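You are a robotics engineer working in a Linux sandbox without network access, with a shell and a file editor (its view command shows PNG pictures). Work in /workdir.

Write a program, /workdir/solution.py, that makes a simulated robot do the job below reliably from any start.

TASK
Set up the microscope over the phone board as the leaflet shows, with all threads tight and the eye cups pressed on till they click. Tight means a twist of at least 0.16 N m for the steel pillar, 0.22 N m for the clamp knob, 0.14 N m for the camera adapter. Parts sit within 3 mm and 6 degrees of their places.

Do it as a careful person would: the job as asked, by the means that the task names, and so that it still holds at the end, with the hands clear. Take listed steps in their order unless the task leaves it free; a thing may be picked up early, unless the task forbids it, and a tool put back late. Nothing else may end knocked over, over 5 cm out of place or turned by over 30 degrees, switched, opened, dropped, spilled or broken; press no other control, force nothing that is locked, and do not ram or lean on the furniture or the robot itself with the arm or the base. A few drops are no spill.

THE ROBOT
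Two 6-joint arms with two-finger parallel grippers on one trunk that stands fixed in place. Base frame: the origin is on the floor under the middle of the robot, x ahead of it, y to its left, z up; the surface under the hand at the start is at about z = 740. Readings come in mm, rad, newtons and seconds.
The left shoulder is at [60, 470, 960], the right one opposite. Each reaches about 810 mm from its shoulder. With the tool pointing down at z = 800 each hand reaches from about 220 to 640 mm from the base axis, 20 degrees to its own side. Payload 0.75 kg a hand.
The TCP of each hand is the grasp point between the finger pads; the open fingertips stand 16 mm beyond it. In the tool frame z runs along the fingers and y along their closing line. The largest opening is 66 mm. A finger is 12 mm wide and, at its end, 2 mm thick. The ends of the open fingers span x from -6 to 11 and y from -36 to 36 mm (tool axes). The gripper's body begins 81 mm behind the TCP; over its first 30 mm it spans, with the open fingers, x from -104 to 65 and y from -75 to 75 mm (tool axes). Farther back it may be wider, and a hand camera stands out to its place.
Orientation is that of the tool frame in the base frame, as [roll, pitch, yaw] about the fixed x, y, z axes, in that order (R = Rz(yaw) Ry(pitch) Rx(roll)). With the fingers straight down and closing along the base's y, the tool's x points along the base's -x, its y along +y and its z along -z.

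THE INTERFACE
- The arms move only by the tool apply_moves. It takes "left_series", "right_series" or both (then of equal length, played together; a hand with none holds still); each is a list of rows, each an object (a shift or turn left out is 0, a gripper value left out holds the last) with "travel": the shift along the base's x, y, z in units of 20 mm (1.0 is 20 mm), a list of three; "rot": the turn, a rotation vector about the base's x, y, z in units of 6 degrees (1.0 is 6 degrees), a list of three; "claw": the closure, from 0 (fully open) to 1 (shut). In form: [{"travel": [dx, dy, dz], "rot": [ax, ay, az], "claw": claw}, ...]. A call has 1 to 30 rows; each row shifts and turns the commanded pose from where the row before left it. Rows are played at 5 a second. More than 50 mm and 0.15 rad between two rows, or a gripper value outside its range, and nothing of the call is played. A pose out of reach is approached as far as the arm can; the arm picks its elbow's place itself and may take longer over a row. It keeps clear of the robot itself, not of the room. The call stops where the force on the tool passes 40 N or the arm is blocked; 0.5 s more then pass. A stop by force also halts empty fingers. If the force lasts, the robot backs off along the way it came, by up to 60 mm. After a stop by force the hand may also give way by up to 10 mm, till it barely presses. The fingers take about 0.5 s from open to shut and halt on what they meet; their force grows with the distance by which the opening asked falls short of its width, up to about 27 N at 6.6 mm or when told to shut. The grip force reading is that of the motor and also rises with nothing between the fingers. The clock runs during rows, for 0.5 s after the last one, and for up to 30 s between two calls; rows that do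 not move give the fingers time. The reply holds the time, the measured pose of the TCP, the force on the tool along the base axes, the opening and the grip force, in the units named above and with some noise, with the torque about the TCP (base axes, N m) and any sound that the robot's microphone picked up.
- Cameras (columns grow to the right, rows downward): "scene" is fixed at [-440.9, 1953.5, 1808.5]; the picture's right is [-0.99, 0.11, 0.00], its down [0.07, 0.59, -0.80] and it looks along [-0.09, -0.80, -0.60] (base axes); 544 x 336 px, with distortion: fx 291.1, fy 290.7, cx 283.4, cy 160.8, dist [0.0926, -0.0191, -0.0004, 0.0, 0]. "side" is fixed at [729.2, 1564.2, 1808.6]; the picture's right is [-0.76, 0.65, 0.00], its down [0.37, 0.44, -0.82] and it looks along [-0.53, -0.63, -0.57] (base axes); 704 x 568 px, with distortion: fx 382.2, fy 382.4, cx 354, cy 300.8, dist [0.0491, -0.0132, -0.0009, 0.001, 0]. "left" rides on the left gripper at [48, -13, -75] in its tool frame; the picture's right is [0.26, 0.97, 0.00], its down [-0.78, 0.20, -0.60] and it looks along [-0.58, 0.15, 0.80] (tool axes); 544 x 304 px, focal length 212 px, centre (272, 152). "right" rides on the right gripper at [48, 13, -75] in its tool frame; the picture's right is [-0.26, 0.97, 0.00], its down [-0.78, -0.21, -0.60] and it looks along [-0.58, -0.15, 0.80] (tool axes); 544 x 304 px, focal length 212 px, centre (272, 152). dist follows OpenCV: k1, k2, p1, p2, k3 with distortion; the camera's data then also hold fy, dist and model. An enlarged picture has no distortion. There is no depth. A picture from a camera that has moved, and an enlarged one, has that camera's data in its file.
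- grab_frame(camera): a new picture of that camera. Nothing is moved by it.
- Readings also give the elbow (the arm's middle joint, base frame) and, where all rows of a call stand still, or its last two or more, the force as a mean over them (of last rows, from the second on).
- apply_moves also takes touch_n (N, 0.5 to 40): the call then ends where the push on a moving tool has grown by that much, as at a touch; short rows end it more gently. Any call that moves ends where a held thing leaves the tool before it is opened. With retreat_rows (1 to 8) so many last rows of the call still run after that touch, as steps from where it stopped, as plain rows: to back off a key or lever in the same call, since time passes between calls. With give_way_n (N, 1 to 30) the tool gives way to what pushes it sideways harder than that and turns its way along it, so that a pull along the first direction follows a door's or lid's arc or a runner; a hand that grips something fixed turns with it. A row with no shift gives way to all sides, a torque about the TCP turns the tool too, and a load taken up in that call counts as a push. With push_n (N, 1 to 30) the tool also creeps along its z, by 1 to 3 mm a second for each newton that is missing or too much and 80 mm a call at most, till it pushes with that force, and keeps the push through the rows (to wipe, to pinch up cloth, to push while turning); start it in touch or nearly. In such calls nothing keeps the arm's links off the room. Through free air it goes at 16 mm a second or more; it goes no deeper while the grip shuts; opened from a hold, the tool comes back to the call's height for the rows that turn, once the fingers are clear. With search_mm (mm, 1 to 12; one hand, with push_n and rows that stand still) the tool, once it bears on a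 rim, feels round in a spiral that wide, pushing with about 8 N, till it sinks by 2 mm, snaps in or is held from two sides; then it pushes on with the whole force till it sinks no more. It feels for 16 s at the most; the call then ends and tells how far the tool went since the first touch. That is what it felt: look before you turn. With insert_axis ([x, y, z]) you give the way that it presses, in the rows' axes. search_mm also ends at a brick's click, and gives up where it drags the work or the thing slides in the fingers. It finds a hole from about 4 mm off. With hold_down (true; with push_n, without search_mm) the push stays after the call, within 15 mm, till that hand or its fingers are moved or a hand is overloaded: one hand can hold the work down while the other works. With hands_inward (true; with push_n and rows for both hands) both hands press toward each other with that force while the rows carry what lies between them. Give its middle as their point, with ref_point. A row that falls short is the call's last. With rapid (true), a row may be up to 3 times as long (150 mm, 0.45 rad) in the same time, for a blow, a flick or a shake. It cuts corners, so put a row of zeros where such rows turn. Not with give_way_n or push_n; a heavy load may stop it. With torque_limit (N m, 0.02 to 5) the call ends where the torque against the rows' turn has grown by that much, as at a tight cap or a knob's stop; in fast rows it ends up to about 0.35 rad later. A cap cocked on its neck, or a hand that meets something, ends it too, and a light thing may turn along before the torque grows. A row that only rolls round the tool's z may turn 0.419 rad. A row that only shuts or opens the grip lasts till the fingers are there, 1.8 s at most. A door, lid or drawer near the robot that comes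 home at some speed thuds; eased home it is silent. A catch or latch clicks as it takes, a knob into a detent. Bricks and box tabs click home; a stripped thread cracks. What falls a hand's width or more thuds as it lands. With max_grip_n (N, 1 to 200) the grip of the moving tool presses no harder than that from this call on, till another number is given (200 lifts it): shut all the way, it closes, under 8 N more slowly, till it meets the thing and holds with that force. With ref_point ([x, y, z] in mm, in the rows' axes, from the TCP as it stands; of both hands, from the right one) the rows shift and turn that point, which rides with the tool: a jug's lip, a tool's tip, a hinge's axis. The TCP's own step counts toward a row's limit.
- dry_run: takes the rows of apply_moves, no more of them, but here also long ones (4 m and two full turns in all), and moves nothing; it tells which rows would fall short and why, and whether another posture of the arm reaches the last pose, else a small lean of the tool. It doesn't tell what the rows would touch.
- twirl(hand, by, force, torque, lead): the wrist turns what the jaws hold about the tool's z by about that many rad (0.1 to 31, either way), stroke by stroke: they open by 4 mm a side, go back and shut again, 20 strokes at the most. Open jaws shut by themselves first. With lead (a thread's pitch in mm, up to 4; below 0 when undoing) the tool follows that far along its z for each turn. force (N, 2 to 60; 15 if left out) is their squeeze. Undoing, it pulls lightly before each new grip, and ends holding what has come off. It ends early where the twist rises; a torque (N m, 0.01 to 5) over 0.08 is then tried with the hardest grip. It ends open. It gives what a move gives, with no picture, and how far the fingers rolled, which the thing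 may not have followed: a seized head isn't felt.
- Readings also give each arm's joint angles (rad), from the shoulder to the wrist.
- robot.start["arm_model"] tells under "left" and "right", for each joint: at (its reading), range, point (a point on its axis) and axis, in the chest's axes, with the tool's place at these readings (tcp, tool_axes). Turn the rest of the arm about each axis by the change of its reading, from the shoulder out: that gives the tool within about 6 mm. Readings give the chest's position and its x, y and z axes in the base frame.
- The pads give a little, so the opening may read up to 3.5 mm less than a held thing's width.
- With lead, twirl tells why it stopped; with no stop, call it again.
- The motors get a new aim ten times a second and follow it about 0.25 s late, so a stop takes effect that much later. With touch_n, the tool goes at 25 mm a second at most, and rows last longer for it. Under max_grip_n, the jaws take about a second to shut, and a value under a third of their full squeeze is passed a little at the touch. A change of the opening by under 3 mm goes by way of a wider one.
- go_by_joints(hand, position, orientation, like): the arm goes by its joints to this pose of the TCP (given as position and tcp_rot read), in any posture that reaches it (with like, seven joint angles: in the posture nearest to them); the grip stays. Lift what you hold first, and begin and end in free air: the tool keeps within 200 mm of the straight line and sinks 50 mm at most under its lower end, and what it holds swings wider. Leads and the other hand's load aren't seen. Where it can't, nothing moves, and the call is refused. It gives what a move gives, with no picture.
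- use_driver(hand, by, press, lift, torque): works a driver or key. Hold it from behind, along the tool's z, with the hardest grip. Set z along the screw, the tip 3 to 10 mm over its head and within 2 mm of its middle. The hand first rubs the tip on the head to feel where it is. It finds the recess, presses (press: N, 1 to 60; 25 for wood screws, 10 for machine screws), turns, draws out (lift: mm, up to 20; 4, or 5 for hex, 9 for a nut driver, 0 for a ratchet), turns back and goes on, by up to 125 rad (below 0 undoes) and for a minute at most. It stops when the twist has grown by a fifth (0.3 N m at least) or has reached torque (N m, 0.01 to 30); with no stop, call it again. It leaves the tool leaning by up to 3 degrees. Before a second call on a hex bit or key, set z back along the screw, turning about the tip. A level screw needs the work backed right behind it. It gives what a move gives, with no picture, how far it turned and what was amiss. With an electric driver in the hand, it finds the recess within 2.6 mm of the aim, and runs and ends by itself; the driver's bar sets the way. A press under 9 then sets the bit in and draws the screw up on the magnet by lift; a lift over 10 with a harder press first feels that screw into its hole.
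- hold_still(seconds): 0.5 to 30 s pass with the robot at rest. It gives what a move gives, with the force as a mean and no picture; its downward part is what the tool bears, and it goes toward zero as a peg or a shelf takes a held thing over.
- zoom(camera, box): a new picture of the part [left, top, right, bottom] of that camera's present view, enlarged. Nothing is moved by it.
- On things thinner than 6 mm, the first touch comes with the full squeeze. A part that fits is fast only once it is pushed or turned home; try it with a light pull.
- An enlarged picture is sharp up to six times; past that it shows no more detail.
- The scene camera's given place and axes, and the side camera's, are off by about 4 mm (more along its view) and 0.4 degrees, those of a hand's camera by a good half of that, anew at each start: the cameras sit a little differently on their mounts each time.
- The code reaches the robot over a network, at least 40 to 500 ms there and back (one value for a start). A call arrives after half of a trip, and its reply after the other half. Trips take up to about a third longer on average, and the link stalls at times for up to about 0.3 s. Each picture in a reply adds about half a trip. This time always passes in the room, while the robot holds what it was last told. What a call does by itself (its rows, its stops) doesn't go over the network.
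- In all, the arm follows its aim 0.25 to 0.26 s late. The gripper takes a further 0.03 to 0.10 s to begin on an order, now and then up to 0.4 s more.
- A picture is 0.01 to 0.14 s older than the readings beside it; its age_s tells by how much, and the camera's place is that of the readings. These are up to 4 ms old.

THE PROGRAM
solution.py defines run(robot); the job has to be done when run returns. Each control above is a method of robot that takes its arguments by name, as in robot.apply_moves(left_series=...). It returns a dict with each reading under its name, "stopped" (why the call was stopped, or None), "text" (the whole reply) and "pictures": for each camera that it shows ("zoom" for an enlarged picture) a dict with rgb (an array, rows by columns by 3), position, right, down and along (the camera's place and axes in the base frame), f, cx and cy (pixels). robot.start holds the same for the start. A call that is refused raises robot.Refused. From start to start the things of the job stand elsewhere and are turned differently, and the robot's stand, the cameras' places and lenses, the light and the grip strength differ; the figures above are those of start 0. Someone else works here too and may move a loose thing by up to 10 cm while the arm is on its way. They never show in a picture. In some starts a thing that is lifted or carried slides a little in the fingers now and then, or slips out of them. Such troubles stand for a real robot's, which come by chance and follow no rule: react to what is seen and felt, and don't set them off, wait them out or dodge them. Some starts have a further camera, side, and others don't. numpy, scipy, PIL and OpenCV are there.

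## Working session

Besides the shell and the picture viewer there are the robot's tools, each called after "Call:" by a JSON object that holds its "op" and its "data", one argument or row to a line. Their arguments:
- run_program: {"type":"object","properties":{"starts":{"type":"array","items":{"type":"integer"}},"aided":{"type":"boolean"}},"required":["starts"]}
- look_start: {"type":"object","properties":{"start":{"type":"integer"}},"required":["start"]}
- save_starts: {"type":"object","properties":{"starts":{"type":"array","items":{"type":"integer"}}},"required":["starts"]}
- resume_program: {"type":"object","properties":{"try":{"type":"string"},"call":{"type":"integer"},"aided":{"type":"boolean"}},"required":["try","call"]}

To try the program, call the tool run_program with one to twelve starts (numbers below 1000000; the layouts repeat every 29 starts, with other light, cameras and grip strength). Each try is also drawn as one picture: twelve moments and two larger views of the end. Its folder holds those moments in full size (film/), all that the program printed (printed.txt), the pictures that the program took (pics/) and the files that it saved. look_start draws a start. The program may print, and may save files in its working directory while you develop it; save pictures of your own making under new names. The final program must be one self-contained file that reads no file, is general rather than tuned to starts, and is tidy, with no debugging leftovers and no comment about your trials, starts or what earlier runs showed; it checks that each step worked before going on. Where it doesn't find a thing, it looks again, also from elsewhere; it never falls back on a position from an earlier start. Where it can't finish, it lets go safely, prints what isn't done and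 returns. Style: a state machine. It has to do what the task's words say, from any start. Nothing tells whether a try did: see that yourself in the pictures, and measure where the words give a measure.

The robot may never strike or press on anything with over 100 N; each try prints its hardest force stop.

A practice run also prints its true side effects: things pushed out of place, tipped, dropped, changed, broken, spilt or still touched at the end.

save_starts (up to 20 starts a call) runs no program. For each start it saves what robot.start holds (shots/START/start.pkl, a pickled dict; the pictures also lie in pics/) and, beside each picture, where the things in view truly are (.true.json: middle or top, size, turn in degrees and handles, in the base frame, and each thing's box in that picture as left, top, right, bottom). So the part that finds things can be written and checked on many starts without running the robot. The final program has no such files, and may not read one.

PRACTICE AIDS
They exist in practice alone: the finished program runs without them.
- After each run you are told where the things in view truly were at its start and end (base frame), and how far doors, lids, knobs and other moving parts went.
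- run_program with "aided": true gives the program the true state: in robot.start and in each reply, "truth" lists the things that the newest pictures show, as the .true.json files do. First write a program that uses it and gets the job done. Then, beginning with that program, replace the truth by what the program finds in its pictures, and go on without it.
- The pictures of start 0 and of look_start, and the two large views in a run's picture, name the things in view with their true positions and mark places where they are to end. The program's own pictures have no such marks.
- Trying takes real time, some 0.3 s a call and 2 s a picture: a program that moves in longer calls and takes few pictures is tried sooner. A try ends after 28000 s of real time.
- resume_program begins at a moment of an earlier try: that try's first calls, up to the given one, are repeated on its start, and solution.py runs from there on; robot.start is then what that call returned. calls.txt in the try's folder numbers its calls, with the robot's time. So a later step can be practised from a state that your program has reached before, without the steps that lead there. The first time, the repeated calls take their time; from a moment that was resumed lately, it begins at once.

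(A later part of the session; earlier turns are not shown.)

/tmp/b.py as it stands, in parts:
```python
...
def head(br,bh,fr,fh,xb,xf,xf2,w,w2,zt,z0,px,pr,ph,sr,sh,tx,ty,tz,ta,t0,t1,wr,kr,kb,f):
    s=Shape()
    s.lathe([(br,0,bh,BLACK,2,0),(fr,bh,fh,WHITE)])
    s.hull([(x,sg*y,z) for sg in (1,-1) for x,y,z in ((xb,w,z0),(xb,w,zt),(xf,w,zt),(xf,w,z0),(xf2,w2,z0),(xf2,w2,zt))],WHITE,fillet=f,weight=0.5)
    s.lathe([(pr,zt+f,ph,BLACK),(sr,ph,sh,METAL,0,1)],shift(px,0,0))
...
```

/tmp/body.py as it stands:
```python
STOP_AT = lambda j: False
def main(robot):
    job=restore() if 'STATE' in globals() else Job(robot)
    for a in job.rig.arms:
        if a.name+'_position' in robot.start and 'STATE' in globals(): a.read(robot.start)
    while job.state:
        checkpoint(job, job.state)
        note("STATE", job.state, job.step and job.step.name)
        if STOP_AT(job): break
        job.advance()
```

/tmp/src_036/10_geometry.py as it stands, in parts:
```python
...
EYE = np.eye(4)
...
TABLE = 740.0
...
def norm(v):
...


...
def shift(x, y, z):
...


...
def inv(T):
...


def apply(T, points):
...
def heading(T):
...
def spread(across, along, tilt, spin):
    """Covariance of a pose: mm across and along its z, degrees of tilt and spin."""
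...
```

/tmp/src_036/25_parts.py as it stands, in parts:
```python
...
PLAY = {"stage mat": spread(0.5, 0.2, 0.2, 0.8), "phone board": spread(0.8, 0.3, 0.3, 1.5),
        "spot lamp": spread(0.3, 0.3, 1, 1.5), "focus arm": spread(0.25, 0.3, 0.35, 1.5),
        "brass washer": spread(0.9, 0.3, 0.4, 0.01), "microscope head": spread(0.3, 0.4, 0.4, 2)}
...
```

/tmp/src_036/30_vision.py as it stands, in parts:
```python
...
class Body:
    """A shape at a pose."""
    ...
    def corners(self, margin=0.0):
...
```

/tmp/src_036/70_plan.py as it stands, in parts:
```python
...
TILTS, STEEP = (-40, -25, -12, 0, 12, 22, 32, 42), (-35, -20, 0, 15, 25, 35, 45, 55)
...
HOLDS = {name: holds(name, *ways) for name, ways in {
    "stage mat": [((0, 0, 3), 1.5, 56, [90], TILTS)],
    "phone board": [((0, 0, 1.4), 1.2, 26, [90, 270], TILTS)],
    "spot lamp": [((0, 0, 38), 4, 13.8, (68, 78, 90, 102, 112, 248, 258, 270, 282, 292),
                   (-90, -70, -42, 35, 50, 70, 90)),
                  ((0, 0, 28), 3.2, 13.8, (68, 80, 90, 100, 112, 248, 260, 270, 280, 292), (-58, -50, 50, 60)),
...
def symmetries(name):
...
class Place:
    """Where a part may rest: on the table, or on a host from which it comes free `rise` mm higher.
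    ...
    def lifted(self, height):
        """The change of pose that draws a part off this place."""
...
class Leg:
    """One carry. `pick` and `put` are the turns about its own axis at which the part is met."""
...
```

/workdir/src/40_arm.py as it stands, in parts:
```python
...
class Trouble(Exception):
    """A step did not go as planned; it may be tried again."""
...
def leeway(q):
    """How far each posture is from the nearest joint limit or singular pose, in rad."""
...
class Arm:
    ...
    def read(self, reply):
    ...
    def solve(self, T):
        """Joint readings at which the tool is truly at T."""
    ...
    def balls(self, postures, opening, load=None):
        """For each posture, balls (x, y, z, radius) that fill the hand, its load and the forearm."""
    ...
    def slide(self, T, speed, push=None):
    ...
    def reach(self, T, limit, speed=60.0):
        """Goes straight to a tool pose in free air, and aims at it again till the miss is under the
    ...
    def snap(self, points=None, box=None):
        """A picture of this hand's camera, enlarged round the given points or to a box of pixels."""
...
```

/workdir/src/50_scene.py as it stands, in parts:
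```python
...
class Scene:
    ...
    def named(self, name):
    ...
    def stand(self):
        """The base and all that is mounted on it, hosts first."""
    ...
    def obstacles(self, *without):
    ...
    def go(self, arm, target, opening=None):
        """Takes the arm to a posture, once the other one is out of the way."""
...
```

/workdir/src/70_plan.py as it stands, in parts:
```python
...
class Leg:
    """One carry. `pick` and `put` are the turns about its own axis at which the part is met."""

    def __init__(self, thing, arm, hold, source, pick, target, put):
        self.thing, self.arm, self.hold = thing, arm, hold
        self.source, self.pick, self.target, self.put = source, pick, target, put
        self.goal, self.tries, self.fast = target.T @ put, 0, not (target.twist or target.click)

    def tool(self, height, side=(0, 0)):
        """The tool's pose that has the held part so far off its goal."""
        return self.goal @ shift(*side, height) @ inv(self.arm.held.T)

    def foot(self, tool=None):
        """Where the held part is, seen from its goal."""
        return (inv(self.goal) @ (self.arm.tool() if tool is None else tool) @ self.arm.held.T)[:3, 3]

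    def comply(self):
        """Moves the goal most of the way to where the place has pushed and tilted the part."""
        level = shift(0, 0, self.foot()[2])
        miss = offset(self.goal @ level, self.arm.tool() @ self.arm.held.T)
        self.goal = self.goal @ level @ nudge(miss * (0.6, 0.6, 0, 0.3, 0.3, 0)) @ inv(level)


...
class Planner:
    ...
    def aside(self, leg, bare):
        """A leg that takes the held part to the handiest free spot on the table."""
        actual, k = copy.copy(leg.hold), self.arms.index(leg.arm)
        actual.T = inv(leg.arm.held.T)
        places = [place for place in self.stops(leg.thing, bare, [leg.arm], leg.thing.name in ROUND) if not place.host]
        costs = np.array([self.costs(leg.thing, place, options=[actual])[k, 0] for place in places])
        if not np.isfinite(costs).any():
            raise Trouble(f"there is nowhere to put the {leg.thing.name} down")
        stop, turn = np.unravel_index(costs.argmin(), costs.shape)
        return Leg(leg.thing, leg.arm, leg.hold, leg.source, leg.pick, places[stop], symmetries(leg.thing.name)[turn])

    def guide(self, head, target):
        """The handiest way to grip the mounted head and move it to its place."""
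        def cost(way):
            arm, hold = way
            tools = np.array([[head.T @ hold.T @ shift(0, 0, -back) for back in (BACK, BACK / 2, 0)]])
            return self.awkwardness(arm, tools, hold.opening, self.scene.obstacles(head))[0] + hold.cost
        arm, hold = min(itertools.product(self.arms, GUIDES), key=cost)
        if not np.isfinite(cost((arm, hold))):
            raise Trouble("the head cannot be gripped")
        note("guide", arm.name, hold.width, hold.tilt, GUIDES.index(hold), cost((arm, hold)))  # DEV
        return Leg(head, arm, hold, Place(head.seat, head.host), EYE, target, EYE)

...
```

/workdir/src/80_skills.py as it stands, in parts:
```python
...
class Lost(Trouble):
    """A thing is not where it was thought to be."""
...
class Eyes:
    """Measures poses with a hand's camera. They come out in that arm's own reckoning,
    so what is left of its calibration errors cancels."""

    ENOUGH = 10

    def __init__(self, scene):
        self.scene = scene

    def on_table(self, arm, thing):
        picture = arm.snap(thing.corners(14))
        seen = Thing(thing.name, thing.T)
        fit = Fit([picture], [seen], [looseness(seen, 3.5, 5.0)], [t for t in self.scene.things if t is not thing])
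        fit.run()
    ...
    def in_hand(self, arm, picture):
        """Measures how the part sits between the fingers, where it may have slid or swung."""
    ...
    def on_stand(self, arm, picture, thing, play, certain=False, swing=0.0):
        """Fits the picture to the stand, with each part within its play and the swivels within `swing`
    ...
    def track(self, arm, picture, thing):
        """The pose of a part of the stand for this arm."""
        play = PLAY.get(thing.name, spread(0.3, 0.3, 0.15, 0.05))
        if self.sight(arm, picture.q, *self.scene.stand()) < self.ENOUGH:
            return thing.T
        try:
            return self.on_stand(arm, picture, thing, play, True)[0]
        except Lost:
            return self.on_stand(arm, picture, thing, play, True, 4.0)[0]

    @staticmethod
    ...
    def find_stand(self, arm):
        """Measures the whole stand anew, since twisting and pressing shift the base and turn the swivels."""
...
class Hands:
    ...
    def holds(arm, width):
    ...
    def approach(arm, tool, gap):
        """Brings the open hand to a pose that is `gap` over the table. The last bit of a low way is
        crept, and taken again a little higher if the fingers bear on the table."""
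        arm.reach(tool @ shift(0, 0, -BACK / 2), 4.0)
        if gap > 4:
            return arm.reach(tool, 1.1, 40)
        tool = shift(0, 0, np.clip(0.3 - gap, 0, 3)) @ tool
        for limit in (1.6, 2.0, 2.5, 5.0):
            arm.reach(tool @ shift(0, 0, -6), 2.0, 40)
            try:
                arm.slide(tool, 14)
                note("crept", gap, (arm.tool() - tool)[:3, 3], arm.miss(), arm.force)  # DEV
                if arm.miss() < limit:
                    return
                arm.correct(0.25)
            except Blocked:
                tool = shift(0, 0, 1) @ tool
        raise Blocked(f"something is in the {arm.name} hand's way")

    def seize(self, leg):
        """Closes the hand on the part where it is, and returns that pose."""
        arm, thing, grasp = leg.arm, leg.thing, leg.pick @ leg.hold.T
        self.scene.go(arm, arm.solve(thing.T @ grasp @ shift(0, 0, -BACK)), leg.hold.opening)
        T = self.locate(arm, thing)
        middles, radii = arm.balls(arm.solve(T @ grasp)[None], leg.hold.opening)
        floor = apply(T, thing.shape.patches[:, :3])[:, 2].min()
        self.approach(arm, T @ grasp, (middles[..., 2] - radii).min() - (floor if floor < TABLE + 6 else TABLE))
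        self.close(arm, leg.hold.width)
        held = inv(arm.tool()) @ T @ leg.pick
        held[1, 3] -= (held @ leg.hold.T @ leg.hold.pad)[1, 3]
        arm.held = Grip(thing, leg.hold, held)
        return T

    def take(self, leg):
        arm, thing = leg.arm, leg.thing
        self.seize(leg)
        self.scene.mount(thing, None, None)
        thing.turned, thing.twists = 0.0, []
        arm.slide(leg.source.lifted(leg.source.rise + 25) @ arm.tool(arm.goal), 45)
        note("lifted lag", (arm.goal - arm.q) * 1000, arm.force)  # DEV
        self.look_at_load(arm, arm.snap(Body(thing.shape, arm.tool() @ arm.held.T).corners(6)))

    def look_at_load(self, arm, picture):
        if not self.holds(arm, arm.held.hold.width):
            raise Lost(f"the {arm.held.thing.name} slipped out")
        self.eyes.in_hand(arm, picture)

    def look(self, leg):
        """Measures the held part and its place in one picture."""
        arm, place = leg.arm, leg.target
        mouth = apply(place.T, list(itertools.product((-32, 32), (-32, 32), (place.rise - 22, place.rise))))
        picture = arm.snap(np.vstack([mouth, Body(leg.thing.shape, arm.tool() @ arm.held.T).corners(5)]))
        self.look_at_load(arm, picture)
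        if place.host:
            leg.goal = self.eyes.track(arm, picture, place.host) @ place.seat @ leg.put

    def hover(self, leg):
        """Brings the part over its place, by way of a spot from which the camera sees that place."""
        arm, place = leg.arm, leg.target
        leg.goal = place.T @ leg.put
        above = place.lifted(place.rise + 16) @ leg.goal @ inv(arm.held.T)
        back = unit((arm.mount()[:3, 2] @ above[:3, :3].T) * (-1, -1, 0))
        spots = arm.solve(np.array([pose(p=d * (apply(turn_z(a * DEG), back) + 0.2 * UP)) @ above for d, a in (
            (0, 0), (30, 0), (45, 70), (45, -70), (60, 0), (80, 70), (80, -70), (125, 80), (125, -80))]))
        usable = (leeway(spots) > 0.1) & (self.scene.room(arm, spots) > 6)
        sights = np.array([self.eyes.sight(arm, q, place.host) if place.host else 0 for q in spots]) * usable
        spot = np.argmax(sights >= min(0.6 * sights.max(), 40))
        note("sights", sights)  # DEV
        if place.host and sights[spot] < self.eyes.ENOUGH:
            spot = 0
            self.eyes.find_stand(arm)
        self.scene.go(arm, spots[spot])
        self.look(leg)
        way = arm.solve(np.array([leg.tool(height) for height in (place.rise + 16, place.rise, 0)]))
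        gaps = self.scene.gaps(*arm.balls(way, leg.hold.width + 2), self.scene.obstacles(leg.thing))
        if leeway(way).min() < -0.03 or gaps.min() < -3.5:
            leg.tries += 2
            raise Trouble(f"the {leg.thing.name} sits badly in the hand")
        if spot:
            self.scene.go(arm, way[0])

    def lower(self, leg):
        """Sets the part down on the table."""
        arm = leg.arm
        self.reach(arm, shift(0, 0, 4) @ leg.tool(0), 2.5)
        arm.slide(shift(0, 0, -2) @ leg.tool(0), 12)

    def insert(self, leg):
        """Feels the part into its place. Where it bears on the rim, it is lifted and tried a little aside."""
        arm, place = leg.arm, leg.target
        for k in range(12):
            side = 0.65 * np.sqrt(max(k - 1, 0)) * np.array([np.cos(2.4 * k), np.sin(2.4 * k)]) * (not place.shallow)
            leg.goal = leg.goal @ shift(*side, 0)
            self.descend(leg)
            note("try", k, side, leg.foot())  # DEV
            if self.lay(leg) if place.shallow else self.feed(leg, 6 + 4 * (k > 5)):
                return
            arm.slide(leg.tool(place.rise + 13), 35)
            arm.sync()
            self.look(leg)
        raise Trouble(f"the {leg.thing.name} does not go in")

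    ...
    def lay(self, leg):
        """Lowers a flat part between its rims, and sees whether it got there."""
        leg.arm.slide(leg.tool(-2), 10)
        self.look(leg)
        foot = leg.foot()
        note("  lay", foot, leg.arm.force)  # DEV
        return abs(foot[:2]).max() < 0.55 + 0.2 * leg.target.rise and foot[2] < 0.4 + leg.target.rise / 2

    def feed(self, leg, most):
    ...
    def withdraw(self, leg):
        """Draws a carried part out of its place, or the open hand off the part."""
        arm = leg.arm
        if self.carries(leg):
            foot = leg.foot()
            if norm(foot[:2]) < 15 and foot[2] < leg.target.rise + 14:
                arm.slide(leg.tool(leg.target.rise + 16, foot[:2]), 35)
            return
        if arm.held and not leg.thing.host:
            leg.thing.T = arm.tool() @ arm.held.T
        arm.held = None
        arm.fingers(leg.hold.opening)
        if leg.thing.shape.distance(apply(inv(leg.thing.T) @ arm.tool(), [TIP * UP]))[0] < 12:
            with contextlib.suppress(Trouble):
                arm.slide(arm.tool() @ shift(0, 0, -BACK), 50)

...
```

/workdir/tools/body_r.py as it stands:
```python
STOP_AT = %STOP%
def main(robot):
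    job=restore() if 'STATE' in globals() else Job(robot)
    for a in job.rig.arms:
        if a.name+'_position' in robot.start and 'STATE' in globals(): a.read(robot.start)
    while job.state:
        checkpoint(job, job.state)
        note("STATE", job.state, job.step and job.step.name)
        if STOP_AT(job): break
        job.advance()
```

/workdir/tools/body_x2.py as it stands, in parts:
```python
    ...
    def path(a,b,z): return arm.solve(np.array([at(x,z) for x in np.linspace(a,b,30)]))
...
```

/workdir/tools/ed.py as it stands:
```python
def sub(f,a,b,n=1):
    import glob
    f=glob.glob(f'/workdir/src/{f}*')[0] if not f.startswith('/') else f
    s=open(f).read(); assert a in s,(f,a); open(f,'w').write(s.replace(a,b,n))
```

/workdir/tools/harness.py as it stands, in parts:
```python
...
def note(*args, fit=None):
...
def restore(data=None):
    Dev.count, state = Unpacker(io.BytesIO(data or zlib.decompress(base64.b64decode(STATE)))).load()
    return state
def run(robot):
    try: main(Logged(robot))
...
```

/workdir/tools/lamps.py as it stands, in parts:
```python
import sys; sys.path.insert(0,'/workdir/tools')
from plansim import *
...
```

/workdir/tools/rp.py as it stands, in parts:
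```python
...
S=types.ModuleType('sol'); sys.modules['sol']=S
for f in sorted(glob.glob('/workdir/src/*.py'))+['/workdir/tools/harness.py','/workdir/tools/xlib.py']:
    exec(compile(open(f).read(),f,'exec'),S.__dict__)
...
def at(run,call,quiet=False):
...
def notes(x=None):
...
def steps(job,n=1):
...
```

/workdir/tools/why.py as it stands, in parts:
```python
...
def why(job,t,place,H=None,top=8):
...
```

```bash
cd /workdir && cat > /tmp/e.py <<'E'
import sys; sys.path.insert(0,'/workdir/tools')
from ed import sub
sub('80','''        floor = apply(T, thing.shape.patches[:, :3])[:, 2].min()
        self.approach(arm, T @ grasp, (middles[..., 2] - radii).min() - (floor if floor < TABLE + 6 else TABLE))
''','''        floor = apply(T, thing.shape.skin[:, :3])[:, 2].min() if leg.source.shallow else TABLE
        self.approach(arm, T @ grasp, (middles[..., 2] - radii).min() - floor)
''')
sub('80','''        """Brings the open hand to a pose that is `gap` over the table. The last bit of a low way is
        crept, and taken again a little higher if the fingers bear on the table."""''','''        """Brings the open hand to a pose that is `gap` over what the part lies on. The last bit of a low
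        way is crept, and taken again a little higher if the fingers bear on that."""''')
sub('70','Place(head.seat, head.host), EYE, target, EYE)','Place(head.seat, head.host, 44), EYE, target, EYE)')
# tracking with little sight
sub('80','    ENOUGH = 10\n','    LITTLE, ENOUGH = 10, 30\n')
sub('80','''        """The pose of a part of the stand for this arm."""
        play = PLAY.get(thing.name, spread(0.3, 0.3, 0.15, 0.05))
        if self.sight(arm, picture.q, *self.scene.stand()) < self.ENOUGH:
            return thing.T
        try:
            return self.on_stand(arm, picture, thing, play, True)[0]
        except Lost:
            return self.on_stand(arm, picture, thing, play, True, 4.0)[0]
''','''        """The pose of a part of the stand for this arm, or None where too little shows to tell."""
        play = PLAY.get(thing.name, spread(0.3, 0.3, 0.15, 0.05))
        sight = self.sight(arm, picture.q, *self.scene.stand())
        for swing in (0.0, 4.0) if sight > self.LITTLE else ():
            with contextlib.suppress(Lost):
                return self.on_stand(arm, picture, thing, play, True, swing)[0]
        if sight > self.ENOUGH:
            raise Lost(f"the {thing.name} is not where it was")
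''')
sub('80','''        if place.host:
            leg.goal = self.eyes.track(arm, picture, place.host) @ place.seat @ leg.put
''','''        host = self.eyes.track(arm, picture, place.host) if place.host else None
        leg.goal = leg.sighted = leg.sighted if host is None else host @ place.seat @ leg.put
''')
sub('80','''        leg.goal = place.T @ leg.put
        above = place.lifted(place.rise + 16) @ leg.goal @ inv(arm.held.T)
''','''        above = place.lifted(place.rise + 16) @ place.T @ leg.put @ inv(arm.held.T)
''')
sub('80','''        if place.host and sights[spot] < self.eyes.ENOUGH:
            spot = 0
            self.eyes.find_stand(arm)
        self.scene.go(arm, spots[spot])
        self.look(leg)
        way = arm.solve(np.array([leg.tool(height) for height in (place.rise + 16, place.rise, 0)]))
        gaps = self.scene.gaps(*arm.balls(way, leg.hold.width + 2), self.scene.obstacles(leg.thing))
        if leeway(way).min() < -0.03 or gaps.min() < -3.5:
            leg.tries += 2
            raise Trouble(f"the {leg.thing.name} sits badly in the hand")
        if spot:
            self.scene.go(arm, way[0])

    def lower(self, leg):
        """Sets the part down on the table."""
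        arm = leg.arm
        self.reach(arm, shift(0, 0, 4) @ leg.tool(0), 2.5)
        arm.slide(shift(0, 0, -2) @ leg.tool(0), 12)
''','''        if place.host and self.eyes.sight(arm, spots[spot], *self.scene.stand()) < self.eyes.ENOUGH:
            self.eyes.find_stand(arm)
        leg.sighted = place.T @ leg.put
        self.scene.go(arm, spots[spot])
        self.look(leg)
        if spot:
            self.scene.go(arm, self.way_in(leg)[0])
            self.look_at_load(arm)
        self.way_in(leg)

    def way_in(self, leg):
        """The postures over, at and in the part's place, as the part now sits in the hand."""
        arm, place = leg.arm, leg.target
        way = arm.solve(np.array([place.lifted(height) @ leg.tool(0) for height in (place.rise + 16, place.rise, 0)]))
        leg.gap = self.scene.gaps(*arm.balls(way, leg.hold.width + 2), self.scene.obstacles(leg.thing)).min()
        if leeway(way).min() < -0.03 or leg.gap < (-3.5 if place.host else -10):
            leg.tries += 2
            raise Trouble(f"the {leg.thing.name} sits badly in the hand")
        return way

    @staticmethod
    def lower(leg):
        """Sets the part down on the table, or as low as the fingers let it."""
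        bottom = shift(0, 0, max(-leg.gap, 0)) @ leg.tool(0)
        leg.arm.reach(shift(0, 0, 4) @ bottom, 2.5)
        with contextlib.suppress(Blocked):
            leg.arm.slide(shift(0, 0, -1.5) @ bottom, 12)
''')
sub('80','''        self.look_at_load(arm, arm.snap(Body(thing.shape, arm.tool() @ arm.held.T).corners(6)))

    def look_at_load(self, arm, picture):
        if not self.holds(arm, arm.held.hold.width):
            raise Lost(f"the {arm.held.thing.name} slipped out")
        self.eyes.in_hand(arm, picture)
''','''        self.look_at_load(arm)

    def look_at_load(self, arm, picture=None):
        grip = arm.held
        picture = picture or arm.snap(Body(grip.thing.shape, arm.tool() @ grip.T).corners(6))
        if not self.holds(arm, grip.hold.width):
            raise Lost(f"the {grip.thing.name} slipped out")
        self.eyes.in_hand(arm, picture)
''')
sub('80','''        """Lowers a flat part between its rims, and sees whether it got there."""
        leg.arm.slide(leg.tool(-2), 10)
        self.look(leg)
        foot = leg.foot()
        note("  lay", foot, leg.arm.force)  # DEV
        return abs(foot[:2]).max() < 0.55 + 0.2 * leg.target.rise and foot[2] < 0.4 + leg.target.rise / 2
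''','''        """Lowers a flat part between its rims, as far as the fingers let it, and sees whether it got there."""
        overhang = max(0.5 - leg.gap, 0)
        with contextlib.suppress(Blocked):
            leg.arm.slide(leg.tool(overhang - 2), 10)
        self.look(leg)
        foot = leg.foot()
        note("  lay", foot, overhang, leg.arm.force)  # DEV
        return abs(foot[:2]).max() < 0.55 + 0.2 * leg.target.rise and foot[2] < 0.4 + leg.target.rise / 2 + overhang
''')
sub('80','''        for k in range(12):
            side =''','''        for k in range(6 if place.shallow else 12):
            side =''')
sub('80','''            if norm(foot[:2]) < 15 and foot[2] < leg.target.rise + 14:
                arm.slide(leg.tool(leg.target.rise + 16, foot[:2]), 35)
            return
''','''            if norm(foot[:2]) < 15 and foot[2] < leg.target.rise + 14:
                tops = [leg.target.lifted(leg.target.rise + more - foot[2]) @ arm.tool() for more in (16, 10, 4)]
                arm.slide(next((top for top in tops if leeway(arm.solve(top)) > -0.05), tops[-1]), 35)
            return
''')
sub('70','''        self.goal, self.tries, self.fast = target.T @ put, 0, not (target.twist or target.click)

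    def tool(self, height, side=(0, 0)):
        """The tool's pose that has the held part so far off its goal."""
        return self.goal @ shift(*side, height) @ inv(self.arm.held.T)

    def foot(self, tool=None):
        """Where the held part is, seen from its goal."""
        return (inv(self.goal) @ (self.arm.tool() if tool is None else tool) @ self.arm.held.T)[:3, 3]
''','''        self.goal = self.sighted = target.T @ put
        self.gap, self.tries, self.fast = 0.0, 0, not (target.twist or target.click)

    def tool(self, height):
        """The tool's pose that has the held part so far over its goal."""
        return self.goal @ shift(0, 0, height) @ inv(self.arm.held.T)

    def foot(self):
        """Where the held part is, seen from its goal."""
        return (inv(self.goal) @ self.arm.tool() @ self.arm.held.T)[:3, 3]
''')
sub('70','''    """One carry. `pick` and `put` are the turns about its own axis at which the part is met."""''','''    """One carry. `pick` and `put` are the turns about its own axis at which the part is met. Its `goal`
    starts where the place was `sighted`; `gap` is the room that the hand has there."""''')
sub('70','''        costs = np.array([self.costs(leg.thing, place, options=[actual])[k, 0] for place in places])
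        if not np.isfinite(costs).any():
            raise Trouble(f"there is nowhere to put the {leg.thing.name} down")
        stop, turn = np.unravel_index(costs.argmin(), costs.shape)
        return Leg(leg.thing, leg.arm, leg.hold, leg.source, leg.pick, places[stop], symmetries(leg.thing.name)[turn])
''','''        for hold in (actual, leg.hold):
            costs = np.array([self.costs(leg.thing, place, options=[hold])[k, 0] for place in places])
            if np.isfinite(costs).any():
                stop, turn = np.unravel_index(costs.argmin(), costs.shape)
                return Leg(leg.thing, leg.arm, leg.hold, leg.source, leg.pick, places[stop],
                           symmetries(leg.thing.name)[turn])
        return Leg(leg.thing, leg.arm, leg.hold, leg.source, leg.pick, leg.source, leg.pick)
''')
sub('70','''        """A leg that takes the held part to the handiest free spot on the table."""''','''        """A leg that takes the held part to the handiest free spot on the table, or else back."""''')
E
python3 /tmp/e.py; grep -n "foot(\S\|\.tool(.*,.*)" src/8*.py src/9*.py | grep -v "arm.tool\|DEV" | cut -c1-160; sed -n 1,221p src/60_survey.py
```

```text
src/80_skills.py:250:        way = arm.solve(np.array([place.lifted(height) @ leg.tool(0) for height in (place.rise + 16, place.rise, 0)]))
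src/80_skills.py:275:            arm.slide(leg.tool(place.rise + 13), 35)
src/80_skills.py:284:            leg.arm.slide(leg.tool(leg.target.rise + height), 30)
src/80_skills.py:286:            if height < 3 and norm(leg.foot()[:2]) < 1.2:
src/80_skills.py:293:            leg.arm.slide(leg.tool(overhang - 2), 10)
src/80_skills.py:295:        foot = leg.foot()
src/80_skills.py:307:                arm.slide(leg.tool(max(height - step, bottom - 1)), 8 + step,
src/80_skills.py:311:            before, height = height, leg.foot()[2]
src/80_skills.py:333:            leg.arm.slide(leg.tool(0), 12, push=-force * leg.goal[:3, 2])
src/80_skills.py:344:            arm.slide(leg.tool(0), 20, push=force * leg.goal[:3, 1])
src/80_skills.py:345:            miss = leg.foot()[1]
src/80_skills.py:364:            foot = leg.foot()


# --------------------------------------------------------------------------
# Finding things on the table
# --------------------------------------------------------------------------

def resting(name, lies, turns):
    """The ways a thing may stand, with its middle over the origin."""
    poses = [turn_z(a * DEG) @ T for T in lies for a in turns]
    return np.array([shift(*-apply(T, SHAPES[name].middle)[:2], 0) @ T for T in poses])


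@functools.lru_cache(None)
def toppled(name):
    """The likeliest ways in which a part that has fallen over comes to rest; a flat one does not."""
    shape, wobbles = SHAPES[name], 0.1 * unit(np.random.default_rng(0).normal(size=(30, 3)))
    middle = shape.patches[:, :3].mean(0)
    hull = ConvexHull(np.vstack([shape.skin[:, :3], shape.edges[:, :3]]) - middle)
    lies, scale = [], (0, 0, 1.5) if name in ROUND else 1
    for *down, depth in hull.equations[np.argsort(-hull.equations[:, 3])]:
        steady = (unit(down + wobbles) @ hull.points[hull.vertices].T).max(1).min() > -depth - 0.1
        if steady and all(norm((T[2, :3] + down) * scale) > 0.45 for T in [EYE] + lies):
            R = Rotation.align_vectors([-UP], [down])[0].as_matrix()
            lies.append(pose(R, (-depth - R[2] @ middle) * UP))
    return lies[:7 * (shape.high[2] > 10)]


HALF, FULL = range(0, 180, 12), range(0, 360, 12)
LYING = [shift(0, 0, 5.2) @ turn_x(side * 87 * DEG) for side in (1, -1)]
RESTS = {name: resting(name, *ways) for name, ways in {
    **{name: ([EYE], [0]) for name in SHAPES},
    "stage mat": ([EYE], HALF), "board rest": ([EYE], HALF), "lamp holder": ([EYE], HALF),
    "phone board": ([shift(0, 0, 12)], FULL), "spot lamp": (LYING, FULL),
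    "focus arm": ([EYE], FULL), "microscope head": ([EYE], FULL), "leaflet": ([EYE], range(-21, 22, 3)),
}.items()}
LOPSIDED = ("phone board", "spot lamp", "focus arm", "microscope head")
ROUND = [name for name, poses in RESTS.items() if len(poses) == 1 and name != "base"]


def table_grid(step, low=(150, -760), high=(880, 520)):
    x, y = np.meshgrid(np.arange(low[0], high[0], step), np.arange(low[1], high[1], step), indexing="ij")
    return np.stack([x, y, np.full(x.shape, TABLE)], -1)


def lying(T):
    return abs(T[2, 2]) < 0.95


def looseness(thing, across, spin):
    """An unknown for a thing that rests on the table, turning about its middle."""
    lean = 5.0 if lying(thing.T) and thing.name != "leaflet" else 0.6
    spin = 0.01 if thing.name in ROUND and not lying(thing.T) else spin
    return Unknown(pose(p=thing.middle), spread(across, 0.7 + lean / 2, lean, spin), [thing])


class Search:
    """Explains the colours in some pictures by things that stand on the table."""

    STEP = 6

    def __init__(self, pictures, known, low=None, fallen=False):
        self.pictures, self.known, self.refuted, self.fallen = pictures, [], [], fallen
        self.cells = table_grid(self.STEP)
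        views, bare = self.votes([picture.odds for picture in pictures])
        self.seen, self.bare = views > 0, bare > 0
        self.low = self.table_edges() if low is None else low
        self.busy = cv2.dilate((bare < 0.55 * views).astype(np.uint8), np.ones((5, 5))) > 0
        self.odds = []
        for picture in pictures:
            rays, eye = picture.rays(2), picture.T[:3, 3]
            ground = eye + rays * ((TABLE - eye[2]) / np.minimum(rays[..., 2:], -1e-3))
            self.odds.append(picture.odds * np.pad((ground[..., :2] > self.low).all(-1) & (ground[..., 0] < 1100), 1))
        for thing in known:
            self.explain(thing)

    def votes(self, odds):
        """For each cell, how many pictures show it, and how many show it as bare table."""
        views, bare = np.zeros((2,) + self.cells.shape[:2])
        for picture, planes in zip(self.pictures, odds):
            local = apply(inv(picture.T), self.cells)
            pixels = picture.project(local)
            table = picture.sample(planes[-1], pixels / 2 + 0.75)[..., 0]
            seen = picture.inside(pixels) & (local[..., 2] > 20) & (table != 0)
            views, bare = views + seen, bare + seen * (table > 0)
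        return views, bare

    def table_edges(self):
        """The x and the y from which on the cells are mostly bare."""
        lines = self.cells[:, 0, 0], self.cells[0, :, 1]
        shares = [self.bare.sum(k) / (self.seen.sum(k) + 3) for k in (1, 0)]
        firsts = [np.argmax(np.convolve(share > 0.5, np.ones(5), "valid") > 4.5) for share in shares]
        return np.array([line[first] for line, first in zip(lines, firsts)])

    def strange(self):
        """The cells that are neither bare nor explained."""
        views, bare = self.votes(self.odds)
        return cv2.morphologyEx(((views > 0) & (bare == 0)).astype(np.uint8), cv2.MORPH_OPEN, np.ones((3, 3)))

    def blocks(self):
        """The wall beside the table, and low blocks over whatever else lies on it."""
        found = [block((-200, self.low[1] - 200, 0), (1200, self.low[1] + 3, 1600))]
        for x, y, wide, high, area in cv2.connectedComponentsWithStats(self.strange())[2][1:]:
            if area * self.STEP ** 2 > 2500 and area > 0.4 * wide * high:
                found.append(block(self.cells[y, x], self.cells[y + high - 1, x + wide - 1] + 45 * UP))
        return found

    def explain(self, thing):
        """Takes the thing's pixels out of the evidence for others."""
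        self.known.append(thing)
        self.bare |= self.seen & (thing.shape.distance(apply(inv(thing.T), self.cells + 6 * UP)) < 8)
        for picture, odds in zip(self.pictures, self.odds):
            eye = apply(inv(thing.T), picture.T[:3, 3])
            rays = picture.rays(2) @ thing.T[:3, :3]
            covered = thing.shape.hides(eye, eye + 1500 * rays.reshape(-1, 3), 1.5).reshape(rays.shape[:2])
            odds[:, 1:-1, 1:-1] *= ~covered

    def score(self, name, poses):
        total, middles = np.zeros(len(poses)), poses[:, :3, :3] @ SHAPES[name].middle + poses[:, :3, 3]
        for picture, odds in zip(self.pictures, self.odds):
            local = apply(inv(picture.T), middles)
            border = -picture.f * SHAPES[name].size / np.maximum(local[:, 2:], 20)
            near = np.flatnonzero((local[:, 2] > 20) & picture.inside(picture.project(local), border))
            for part in np.array_split(near, len(near) // 2000 + 1):
                total[part] += picture.likeness(SHAPES[name], poses[part], odds)
        return total

    def openness(self, radius):
        """For each cell, the share of bare table in a ring round it."""
        steps = np.arange(-15, 16) * self.STEP
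        ring = (abs(np.hypot(steps, steps[:, None]) - radius - 10) < 8).astype(np.float32)
        bare, seen = (cv2.filter2D(cells.astype(np.float32), -1, ring) for cells in (self.bare, self.seen))
        return np.clip(bare / (seen + 1), 0, 1)

    def rests(self, name):
        """The poses to be tried for one kind of thing, in groups that lie on the same side."""
        others = [] if not self.fallen else [EYE] if name == "phone board" else toppled(name)
        return [RESTS[name]] + [resting(name, [T], FULL if lying(T) or name not in ROUND else [0]) for T in others]

    def candidates(self, name, rests, where, count):
        """The best places for one kind of thing."""
        usable = np.zeros(self.busy.shape, bool)
        every = int(SHAPES[name].size / 90 + 1.4)
        usable[::every, ::every] = True
        for place in [place for kind, place in self.refuted if kind == name]:
            usable &= np.linalg.norm(self.cells[..., :2] - place, axis=-1) > 20
        usable &= self.cells[..., 0] > 600 if name == "leaflet" else self.seen if name in ROUND else self.busy
        usable &= where(self.cells) & (self.cells[..., :2] > self.low + 5).all(-1)
        alone = self.openness(min(SHAPES[name].size, 70))[usable] ** (3 * (name != "leaflet"))
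        places, alone = self.cells[usable][alone > 0.02], alone[alone > 0.02]
        poses = np.repeat(rests[None], len(places), 0)
        poses[..., :3, 3] += places[:, None]
        scores = self.score(name, poses.reshape(-1, 4, 4)).reshape(poses.shape[:2]) * alone[:, None]
        found = []
        for _ in range(count):
            if not scores.size or scores.max() <= 0:
                break
            place = places[scores.max(1).argmax()]
            near = np.linalg.norm(places - place, axis=1) < max(25, 0.6 * SHAPES[name].size)
            for _ in range(1 + (name in LOPSIDED or lying(rests[0]))):
                i, j = np.unravel_index((scores * near[:, None]).argmax(), scores.shape)
                found.append((name, self.polish(name, poses[i, j]), place[:2]))
                scores[np.ix_(near, rests[:, :3, 1:3].reshape(-1, 6) @ poses[i, j, :3, 1:3].ravel() > 1.5)] = 0
            scores[near] = 0
        return found

    def polish(self, name, T):
        rng, middle = np.random.default_rng(0), pose(p=apply(T, SHAPES[name].middle))
        for size in (1.0, 0.4):
            steps = rng.normal(size=(60, 6)) * size * (3.5, 3.5, 0, 0, 0, 0.08 * (name not in ROUND or lying(T)))
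            poses = np.concatenate([[T], middle @ nudges(steps) @ inv(middle) @ T])
            T = poses[self.score(name, poses).argmax()]
        return T

    def confirm(self, name, T):
        """Fits the edges; returns the thing and the share of its edges that are there."""
        thing = Thing(name, T)
        evidence = np.array([p.likeness(thing.shape, T[None], odds)[0] for p, odds in zip(self.pictures, self.odds)])
        pictures = [self.pictures[k] for k in np.argsort(-evidence)[:2] if evidence[k] > 0.1 * evidence.max()]
        unknowns = [looseness(thing, max(3.0, thing.shape.size / 25), 5.0)]
        unknowns += [Unknown(p.T, spread(0.7, 0.7, 0.15, 0.15), [p]) for p in pictures[1:]]
        fit = Fit(pictures, [thing], unknowns, self.known)
        fit.run(2)
        note("confirm", name, thing.T[:3, 3], fit.share(thing), fit=fit)  # DEV
        for unknown in unknowns[1:]:
            unknown.place(unknown.start)
        return thing, fit.share(thing)

    def find(self, names, where, least):
        """Those of the named things of whose edges the pictures show the `least` share; big ones first."""
        missing, found = list(names), []
        for size in (150, 60, 0, 0, 0, 0, 0):
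            kinds = [name for name in dict.fromkeys(missing) if SHAPES[name].size > size]
            options = [option for name in kinds for rests in self.rests(name)
                       for option in self.candidates(name, rests, where, 2 + missing.count(name))]
            checked = {}
            while options:
                weights = [self.score(name, T[None])[0] * checked.get(id(T), (None, 0.9))[1] ** 2
                           * (1 if T[2, 2] > 0.95 or not self.fallen else 0.85) for name, T, _ in options]
                name, T, place = options[int(np.argmax(weights))]
                if max(weights) < 40:
                    break
                if id(T) not in checked:
                    checked[id(T)] = self.confirm(name, T)
                    if checked[id(T)][1] > least:
                        continue
                thing, share = checked[id(T)]
                if share > least and not any(self.overlap(thing, other) for other in self.known):
                    note("found", name, thing.T[:3, 3], max(weights), share)  # DEV
                    raised = name == "phone board" and bool(thing.T[2, 3] > TABLE + 7)
                    for each in [thing] + [Thing("board rest", thing.T @ shift(0, 0, -12))] * raised:
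                        found.append(each)
                        self.explain(each)
                    missing.remove(name)
                options = [o for o in options if o[0] in missing and o[1] is not T]
                self.refuted.append((name, place))
        return found

    @staticmethod
    def overlap(thing, other):
        inner = apply(inv(other.T) @ thing.T, thing.shape.patches[:, :3] - thing.shape.patches[:, 3:6])
        return (other.shape.distance(inner) < 0).mean() > 0.15
```

```bash
cd /workdir && cat > /tmp/e.py <<'E'
import sys; sys.path.insert(0,'/workdir/tools')
from ed import sub
sub('70','''        return Leg(leg.thing, leg.arm, leg.hold, leg.source, leg.pick, leg.source, leg.pick)
''','''        if leg.source.host:
            raise Trouble(f"there is nowhere to put the {leg.thing.name} down")
        return Leg(leg.thing, leg.arm, leg.hold, leg.source, leg.pick, leg.source, leg.pick)
''')
sub('90','leg.arm.solve(leg.tool(20)))','leg.arm.solve(shift(0, 0, 25) @ leg.tool(0)))')
sub('70','''                  ((0, 0, 38), 4, 13.8, (75, 90, 105, 255, 270, 285), (-130, -110, 110, 130), 2.0)],''','''                  ((0, 0, 38), 4, 13.8, (75, 90, 105, 255, 270, 285), (-130, -110, 110, 130), 2.0),
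                  ((0, 0, 23), 3.5, 13.8, (75, 90, 105, 255, 270, 285), (-130, -110, -90, 90, 110, 130), 2.0)],''')
sub('70','''    "steel pillar": [((0, 0, 85), 10, 28, [0], (33, 39, 45, 52)), ((0, 0, 140), 6, 19.9, [0], (0, 30, 55, 63, 70), 2.0),
''','''    "steel pillar": [((0, 0, 85), 10, 28, [0], (33, 39, 45, 52)), ((0, 0, 140), 6, 19.9, [0], (0, 30, 55, 63, 70), 2.0),
                     ((0, 0, 146), 6, 19.9, [0], (77, 85), 2.0),
''')
sub('70','''    "focus arm": [((-14, 0, 30), 5, 32, [0, 180], TILTS),''','''    "focus arm": [((-14, 0, 30), 5, 32, [0, 180], TILTS + (50, 56)),''')
E
python3 /tmp/e.py; cat > /tmp/a.py <<'E'
import sys; sys.path.insert(0,'/workdir/tools')
from why import *
job=at('036_0',355); sc=job.scene
t=[t for t in sc.named('spot lamp') if not t.host][0]; print(t.middle)
why(job,t,S.Place(t.T),top=4)
print(job.state); job.state='plan'; job.mishaps=0; steps(job); notes()
job=at('036_3',int(sorted(glob.glob('/workdir/runs/036_start3/state_*plan*'))[-1].split('_')[-2])); sc=job.scene
t=sc.named('steel pillar')[0]; why(job,t,S.Place(t.T),top=4); job.state='plan'; job.mishaps=0; steps(job); notes()
print([(h.tilt, round(S.heading(h.T),1)) for h in S.HOLDS['focus arm'] if h.width==32 and h.firm])
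E
tools/py /tmp/a.py; cat tools/ps.sh; cat tools/smoke.py
```

```text
[ 705.43 -348.68  751.69]
    right hold 199 tilt 130 from az 141 lee 0.36(q1) lamp holder 1.3 jump 0.13
    right hold 205 tilt 130 from az 160 lee 0.49(q1) lamp holder 0.6 jump 0.15
    right hold 182 tilt -130 from az 160 lee 0.49(q1) lamp holder 0.5 jump 0.15
    right hold 183 tilt -110 from az -177 lee 0.43(q1) lamp holder -0.4 jump 0.14
finish
[355 0s cpu17] plan spot lamp right tilt 130 hold 199 total 35.76 pick 4.67 put 3.13 stop 190 [309.56 -26.57 745.2 ]
    left hold 10 tilt 85 from az 134 lee 0.18(q1) focus arm 47.0 jump 0.37
    right hold 10 tilt 85 from az -149 lee 0.12(q1) spot lamp 38.5 jump 0.40
    right hold 10 tilt 85 from az -134 lee 0.11(q1) blk0 50.0 jump 0.40
    left hold 10 tilt 85 from az 149 lee 0.10(q1) spot lamp 39.5 jump 0.37
[404 0s cpu18] plan steel pillar left tilt 85 hold 10 total 14.05 pick 0.99 put 0.04 stop 4 [ 288. -118. 740.]
[(-40, 3.1), (-25, 3.1), (-12, 3.1), (0, 3.1), (12, 3.1), (22, 3.1), (32, 3.1), (42, 3.1), (-25, -0.0), (-12, -0.0), (0, -0.0), (12, -0.0), (22, -0.0), (32, -0.0), (42, -0.0), (50, -0.0), (56, -0.0)]
cd /workdir; (python3 tools/plansim.py 'range(0,10)' > /tmp/p0.txt 2>&1 &  python3 tools/plansim.py 'range(10,20)' > /tmp/p1.txt 2>&1; wait); cat /tmp/p0.txt /tmp/p1.txt
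"""smoke.py RUN: advances each saved state of a run once, offline, to catch crashes"""
from rp import *
import time,traceback,io,contextlib
run=sys.argv[1]; every=int(sys.argv[2]) if len(sys.argv)>2 else 1
fs=sorted(glob.glob('/workdir/runs/%s/state_*'%run.replace('_','_start'))); seen={}
for f in fs:
    c,tag=re.search(r'state_(\d+)_(.*)\.pkl',f).groups(); seen[tag]=seen.get(tag,0)+1
    if tag in('find_base','calibrate','survey') or (seen[tag]-1)%every: continue
    job=at(run,int(c),True); job=S.restore(open(f,'rb').read())
    try:
        with contextlib.redirect_stdout(io.StringIO()): steps(job,1)
    except Exception: print(c,tag,traceback.format_exc()[-400:])
print(seen)
```

```bash
cd /workdir && cat > /tmp/e.py <<'E'
import sys; sys.path.insert(0,'/workdir/tools')
from ed import sub
sub('70','''        self.arms, self.scene, self.failures = rig.arms, scene, []
''','''        self.arms, self.scene, self.failures, self.daring = rig.arms, scene, [], 0
''')
sub('70','''        """A cost for each row of tool poses; infinite where one is out of reach or in the way of something."""
        q = arm.solve(tools)
        free = leeway(q).min(1)
        cost = np.where((free > 0.06) & (abs(np.diff(q, axis=1)).max((1, 2)) < 1.3), 4 * np.exp(-abs(free) / 0.13), np.inf)
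        good = np.isfinite(cost)
''','''        """A cost for each row of tool poses; infinite where one is out of reach or in the way of something.
        The more `daring`, the narrower are the margins."""
        q = arm.solve(tools)
        free = leeway(q).min(1)
        good = (free > 0.06 - 0.015 * self.daring) & (abs(np.diff(q, axis=1)).max((1, 2)) < 1.3)
        cost = np.where(good, 4 * np.exp(-np.maximum(free, -0.1) / 0.13), np.inf)
''')
sub('70','''            cost[good] += np.where(gaps > -2, 3 * np.exp(-np.maximum(gaps, 0) / 6) - 4 * np.minimum(gaps, 0), np.inf).sum(0)
''','''            tightness = 3 * np.exp(-np.maximum(gaps, 0) / 6) - 4 * np.minimum(gaps, 0)
            cost[good] += np.where(gaps > -2 - 0.6 * self.daring, tightness, np.inf).sum(0)
''')
sub('90','''        if not np.isfinite(min(costs)):
            raise Trouble(f"no way''','''        if not np.isfinite(min(costs)):
            self.planner.daring += 1
            raise Trouble(f"no way''')
sub('90','''            step.done, step.fast, self.mishaps, self.alignments = True, leg.fast, 0, 0
''','''            step.done, step.fast = True, leg.fast
            self.mishaps = self.alignments = self.planner.daring = 0
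''')
E
python3 /tmp/e.py; cat tools/new.sh; cat tools/xlib.py | head -60; cat tools/py
```

```text
#!/bin/bash
# new.sh 'lambda job: ...' [body]
python3 - "${1:-lambda j: False}" "${2:-/workdir/tools/body_r.py}" <<'PY'
import sys
open('/tmp/body.py','w').write(open(sys.argv[2]).read().replace('%STOP%',sys.argv[1]))
PY
cd /workdir; python3 build.py dev /tmp/body.py
def resumed(robot):
    job=restore()
    for a in job.rig.arms:
        if a.name+'_position' in robot.start: a.read(robot.start)
    return job
def side_look(job,point,tag,dist=130,el=12,arm=None,r=25):
    arm=job.rig.left; sc=job.scene
    if getattr(job,'watching',None)!=tag:
        Q=np.vstack([sc.viewpoints(arm,point,dist,dist+120,OPEN,88*DEG,0*DEG,15) for _ in range(6)])
        o=job.rig.right; mid,rad=o.balls(o.q[None],o.opening); 
        def ok(q):
            m,r=arm.balls(q[None],OPEN); return (np.linalg.norm(m[0][:,None]-mid[0],axis=2)-r[:,None]-rad).min()>50
        Q=[q for q in Q if ok(q)]
        q=min(Q,key=lambda q:abs(arm.camera(q)[2,2]+np.sin(el*DEG))*500+norm(arm.camera(q)[:3,3]-point))
        arm.parked=False; arm.travel(sc.route(arm,q,OPEN),opening=OPEN); job.watching=tag
    return arm.snap(point+np.array(list(itertools.product((-r,r),repeat=3))))
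D6=np.r_[1,1,1,57.3,57.3,57.3]
def truth(name): return [(t['centre'],t['yaw'],t['tilt'],t['foot_top_z']) for t in Dev.robot.truth if t['name']==name]
#!/bin/bash
```

```bash
cd /workdir && python3 - <<'E'
s=open('tools/harness.py').read()
s=s.replace("""    return state
def run(""","""    state.planner.__dict__.setdefault('daring', 0)
    if state.leg: state.leg.__dict__.setdefault('gap', 0.0); state.leg.__dict__.setdefault('sighted', state.leg.goal)
    return state
def run(""")
open('tools/harness.py','w').write(s)
E
tools/new.sh 'lambda j: False'; (timeout 550 tools/py tools/smoke.py 036_12 3 2>&1 | tail -20) & (timeout 550 bash tools/ps.sh | cut -c1-200 | tail -24); wait
```

```text
2884 lines
{'find_base': 1, 'calibrate': 1, 'survey': 1, 'clear': 2, 'plan': 27, 'take': 24, 'hover': 23, 'put': 22, 'release': 22, 'check': 17, 'recover': 2, 'inspect': 1, 'screw': 3, 'align': 2, 'seek': 1, 'press': 2, 'finish': 1}
0 [518 -65] 24 127s mat:r12 boar:l0 boar:r12 lamp:r-58(6,4) lamp:r50 lamp:r110 lamp:l50 lamp:l50 pill:l33 pill:r45/94 coll:l45 coll:r35 arm:l22 arm:r42 wash:r42 knob:l0 knob:r45/84(1,6) head:r42 adap:
1 [ 455 -108] 21 24s *coll:r45 mat:l0 mat:r22 boar:l42(2,9) lamp:r50 lamp:r50 lamp:r-58 pill:l33 pill:r33/165 coll:r25 arm:l0 arm:r32 wash:r22 knob:r45/144 head:r32 adap:r15/205 came:r25 eyep:r0 eyep:
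2 [520 -60] 21 38s mat:l0 mat:r12 boar:l0 boar:r12 lamp:r70(6,4) lamp:r50 lamp:r70 pill:r45/94 coll:l55 arm:l12 arm:r42 wash:r42 knob:l15 knob:r45/84(1,6) head:r32 adap:r45/124 came:r35 eyep:r15 eyep:
3 [515 -63] 22 25s *head:r12 mat:l0 mat:r12 boar:l42(2,10) lamp:r60(6,8) lamp:r50 lamp:r-58 pill:l77 pill:r45/105 coll:l55 arm:l22 arm:r42 wash:r42 knob:l0 knob:r45/84(1,6) head:r32 adap:r45/124 came:
4 [520 -70] 23 43s mat:l0 mat:r12 boar:r32(2,6) lamp:r-90(6,4) lamp:r50 lamp:r50 lamp:r60 pill:l33 pill:r45/100 coll:r35 arm:l12 arm:r42 wash:l0 wash:r42 knob:l0 knob:r45/84(1,6) head:r32 adap:r45/130
5 [520 -63] 22 26s mat:r12 boar:r42(2,6) lamp:r-90 lamp:r50 lamp:r50 lamp:r60 pill:l33 pill:r45/94 coll:l0 coll:r45 arm:l32 arm:r42 wash:l0 wash:r42 knob:r45/84(2,6) head:r32 adap:r45/124 came:r35 eye
6 [516 -98] 22 29s mat:r0 boar:l0 boar:r12 lamp:r90 lamp:r50 lamp:r50 lamp:r-90 lamp:r60 pill:l33 pill:r39/109 coll:r35 arm:l22 arm:r42 wash:r32 knob:r45/109 head:r32 adap:r45/144 came:r35 eyep:r35 ey
7 [520 -66] 22 14s *coll:r45(9,2) mat:l0 mat:r12 boar:l0 boar:r12 lamp:r70 lamp:r50 lamp:r60 pill:l33 pill:r45/94 coll:r45 arm:l12 arm:r42 wash:r42 knob:r45/84(1,6) head:r32 adap:r45/124 came:r35 eyep
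8 [ 470 -135] 20 15s *eyep:r35 mat:r0 boar:l0 boar:r0 lamp:r50 lamp:r50 lamp:r60 pill:r39/165 coll:r25 arm:l0 arm:r22 wash:r22 knob:r45/149 head:r12 adap:r35/189 came:r15 eyep:r15 eyep:r0 cup:r-25 cup
9 [ 462 -107] 23 42s mat:l42(3,6) boar:l0 boar:r0 lamp:r90 lamp:r50 lamp:r50 lamp:r110 lamp:r50 pill:l33 pill:r39/154 coll:l55 arm:r12 arm:r32 wash:r22 knob:l0 knob:r45/144 head:r22 adap:r15/189 came:
10 [500 -80] 21 28s mat:l0 mat:r0 boar:l0 boar:r0 lamp:r50 lamp:r50 lamp:r70 pill:r39/115 coll:l55 arm:l0 arm:r42 FAIL(brass washer [618 -63] src inf tgt 1) knob:l0 knob:r45/105 head:r32 adap:r45/144 
11 [474 -58] 20 25s mat:l-25(3,6) boar:l-25(3,8) lamp:r50 lamp:r50 lamp:r60 pill:l33 pill:r39/119 coll:l55 arm:l12 arm:r42 wash:l32 wash:r32 knob:r45/109 head:r32 adap:r45/149 came:r35 eyep:r15 eyep:r
12 [505 -72] 20 27s mat:r42 boar:l42(2,10) lamp:r-50(6,5) lamp:r50 lamp:r60 pill:l39 pill:r45/115 coll:l55 arm:l0 arm:r42 wash:r32(6,2) knob:l25 knob:r45/100 head:r32 adap:r45/134 came:r35 eyep:r15 ey
13 [518 -65] 22 42s *coll:r48(12,1) mat:r32 boar:l0 boar:r12 lamp:r70 lamp:r50 lamp:r60(6,1) pill:r45/94 coll:r45 arm:l0 arm:r42 wash:l0 wash:r42 knob:l0 knob:r45/84(1,6) head:r32 adap:r45/124 came:r3
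14 [ 466 -165] 19 20s mat:r0 boar:r-25 lamp:r60 lamp:r50 lamp:r50 pill:r33/185 coll:r25 arm:l0 arm:r22 wash:l22 wash:r12 knob:r45/165 head:r12 adap:r15/234 came:r15 eyep:r0 eyep:r0 cup:r0 cup:r0
15 [518 -65] 24 23s mat:l0 mat:r12 boar:l0 boar:r12 lamp:r50 lamp:r50 lamp:r60 pill:l33 pill:r45/94 coll:l0 coll:r35 arm:l22 arm:r42 wash:l42 wash:r42 knob:l15 knob:r45/84(1,6) head:r32 adap:r45/124 c
16 [467 -65] 18 18s mat:r0 boar:l32(2,8) lamp:r50 lamp:r50 lamp:r60 pill:r39/130 coll:l55 arm:l0 arm:r42 wash:r32 knob:r45/119 head:r22 adap:r45/160 came:r25 eyep:r15 eyep:r0 cup:r12 cup:r0
17 [518 -65] 21 22s mat:r32 boar:l0 boar:r12 lamp:r70 lamp:r50 lamp:r50 pill:l39 pill:r45/94 coll:r35 arm:l0 arm:r42 wash:r42 knob:l0 knob:r45/84(1,6) head:r32 adap:r45/124 came:r35 eyep:r15 eyep:r0 c
18 [ 467 -116] 21 34s mat:r12 boar:r22 lamp:r-50 lamp:r-55 lamp:r60 pill:r33/154 coll:l0 coll:r35 arm:l0 arm:r42 wash:l0 wash:r22 knob:l0 knob:r35/140 head:r22 adap:r15/194 came:r25 eyep:r15 eyep:r0 c
19 [516 -75] 22 25s mat:l0 mat:r12 boar:l0 boar:r12 lamp:r50 lamp:r50 lamp:r90 lamp:r60 pill:l33 pill:r45/105 coll:r35 arm:l42 arm:r42 wash:r32(6,2) knob:r45/94 head:r32 adap:r35/119 came:r35 eyep:r0 
```

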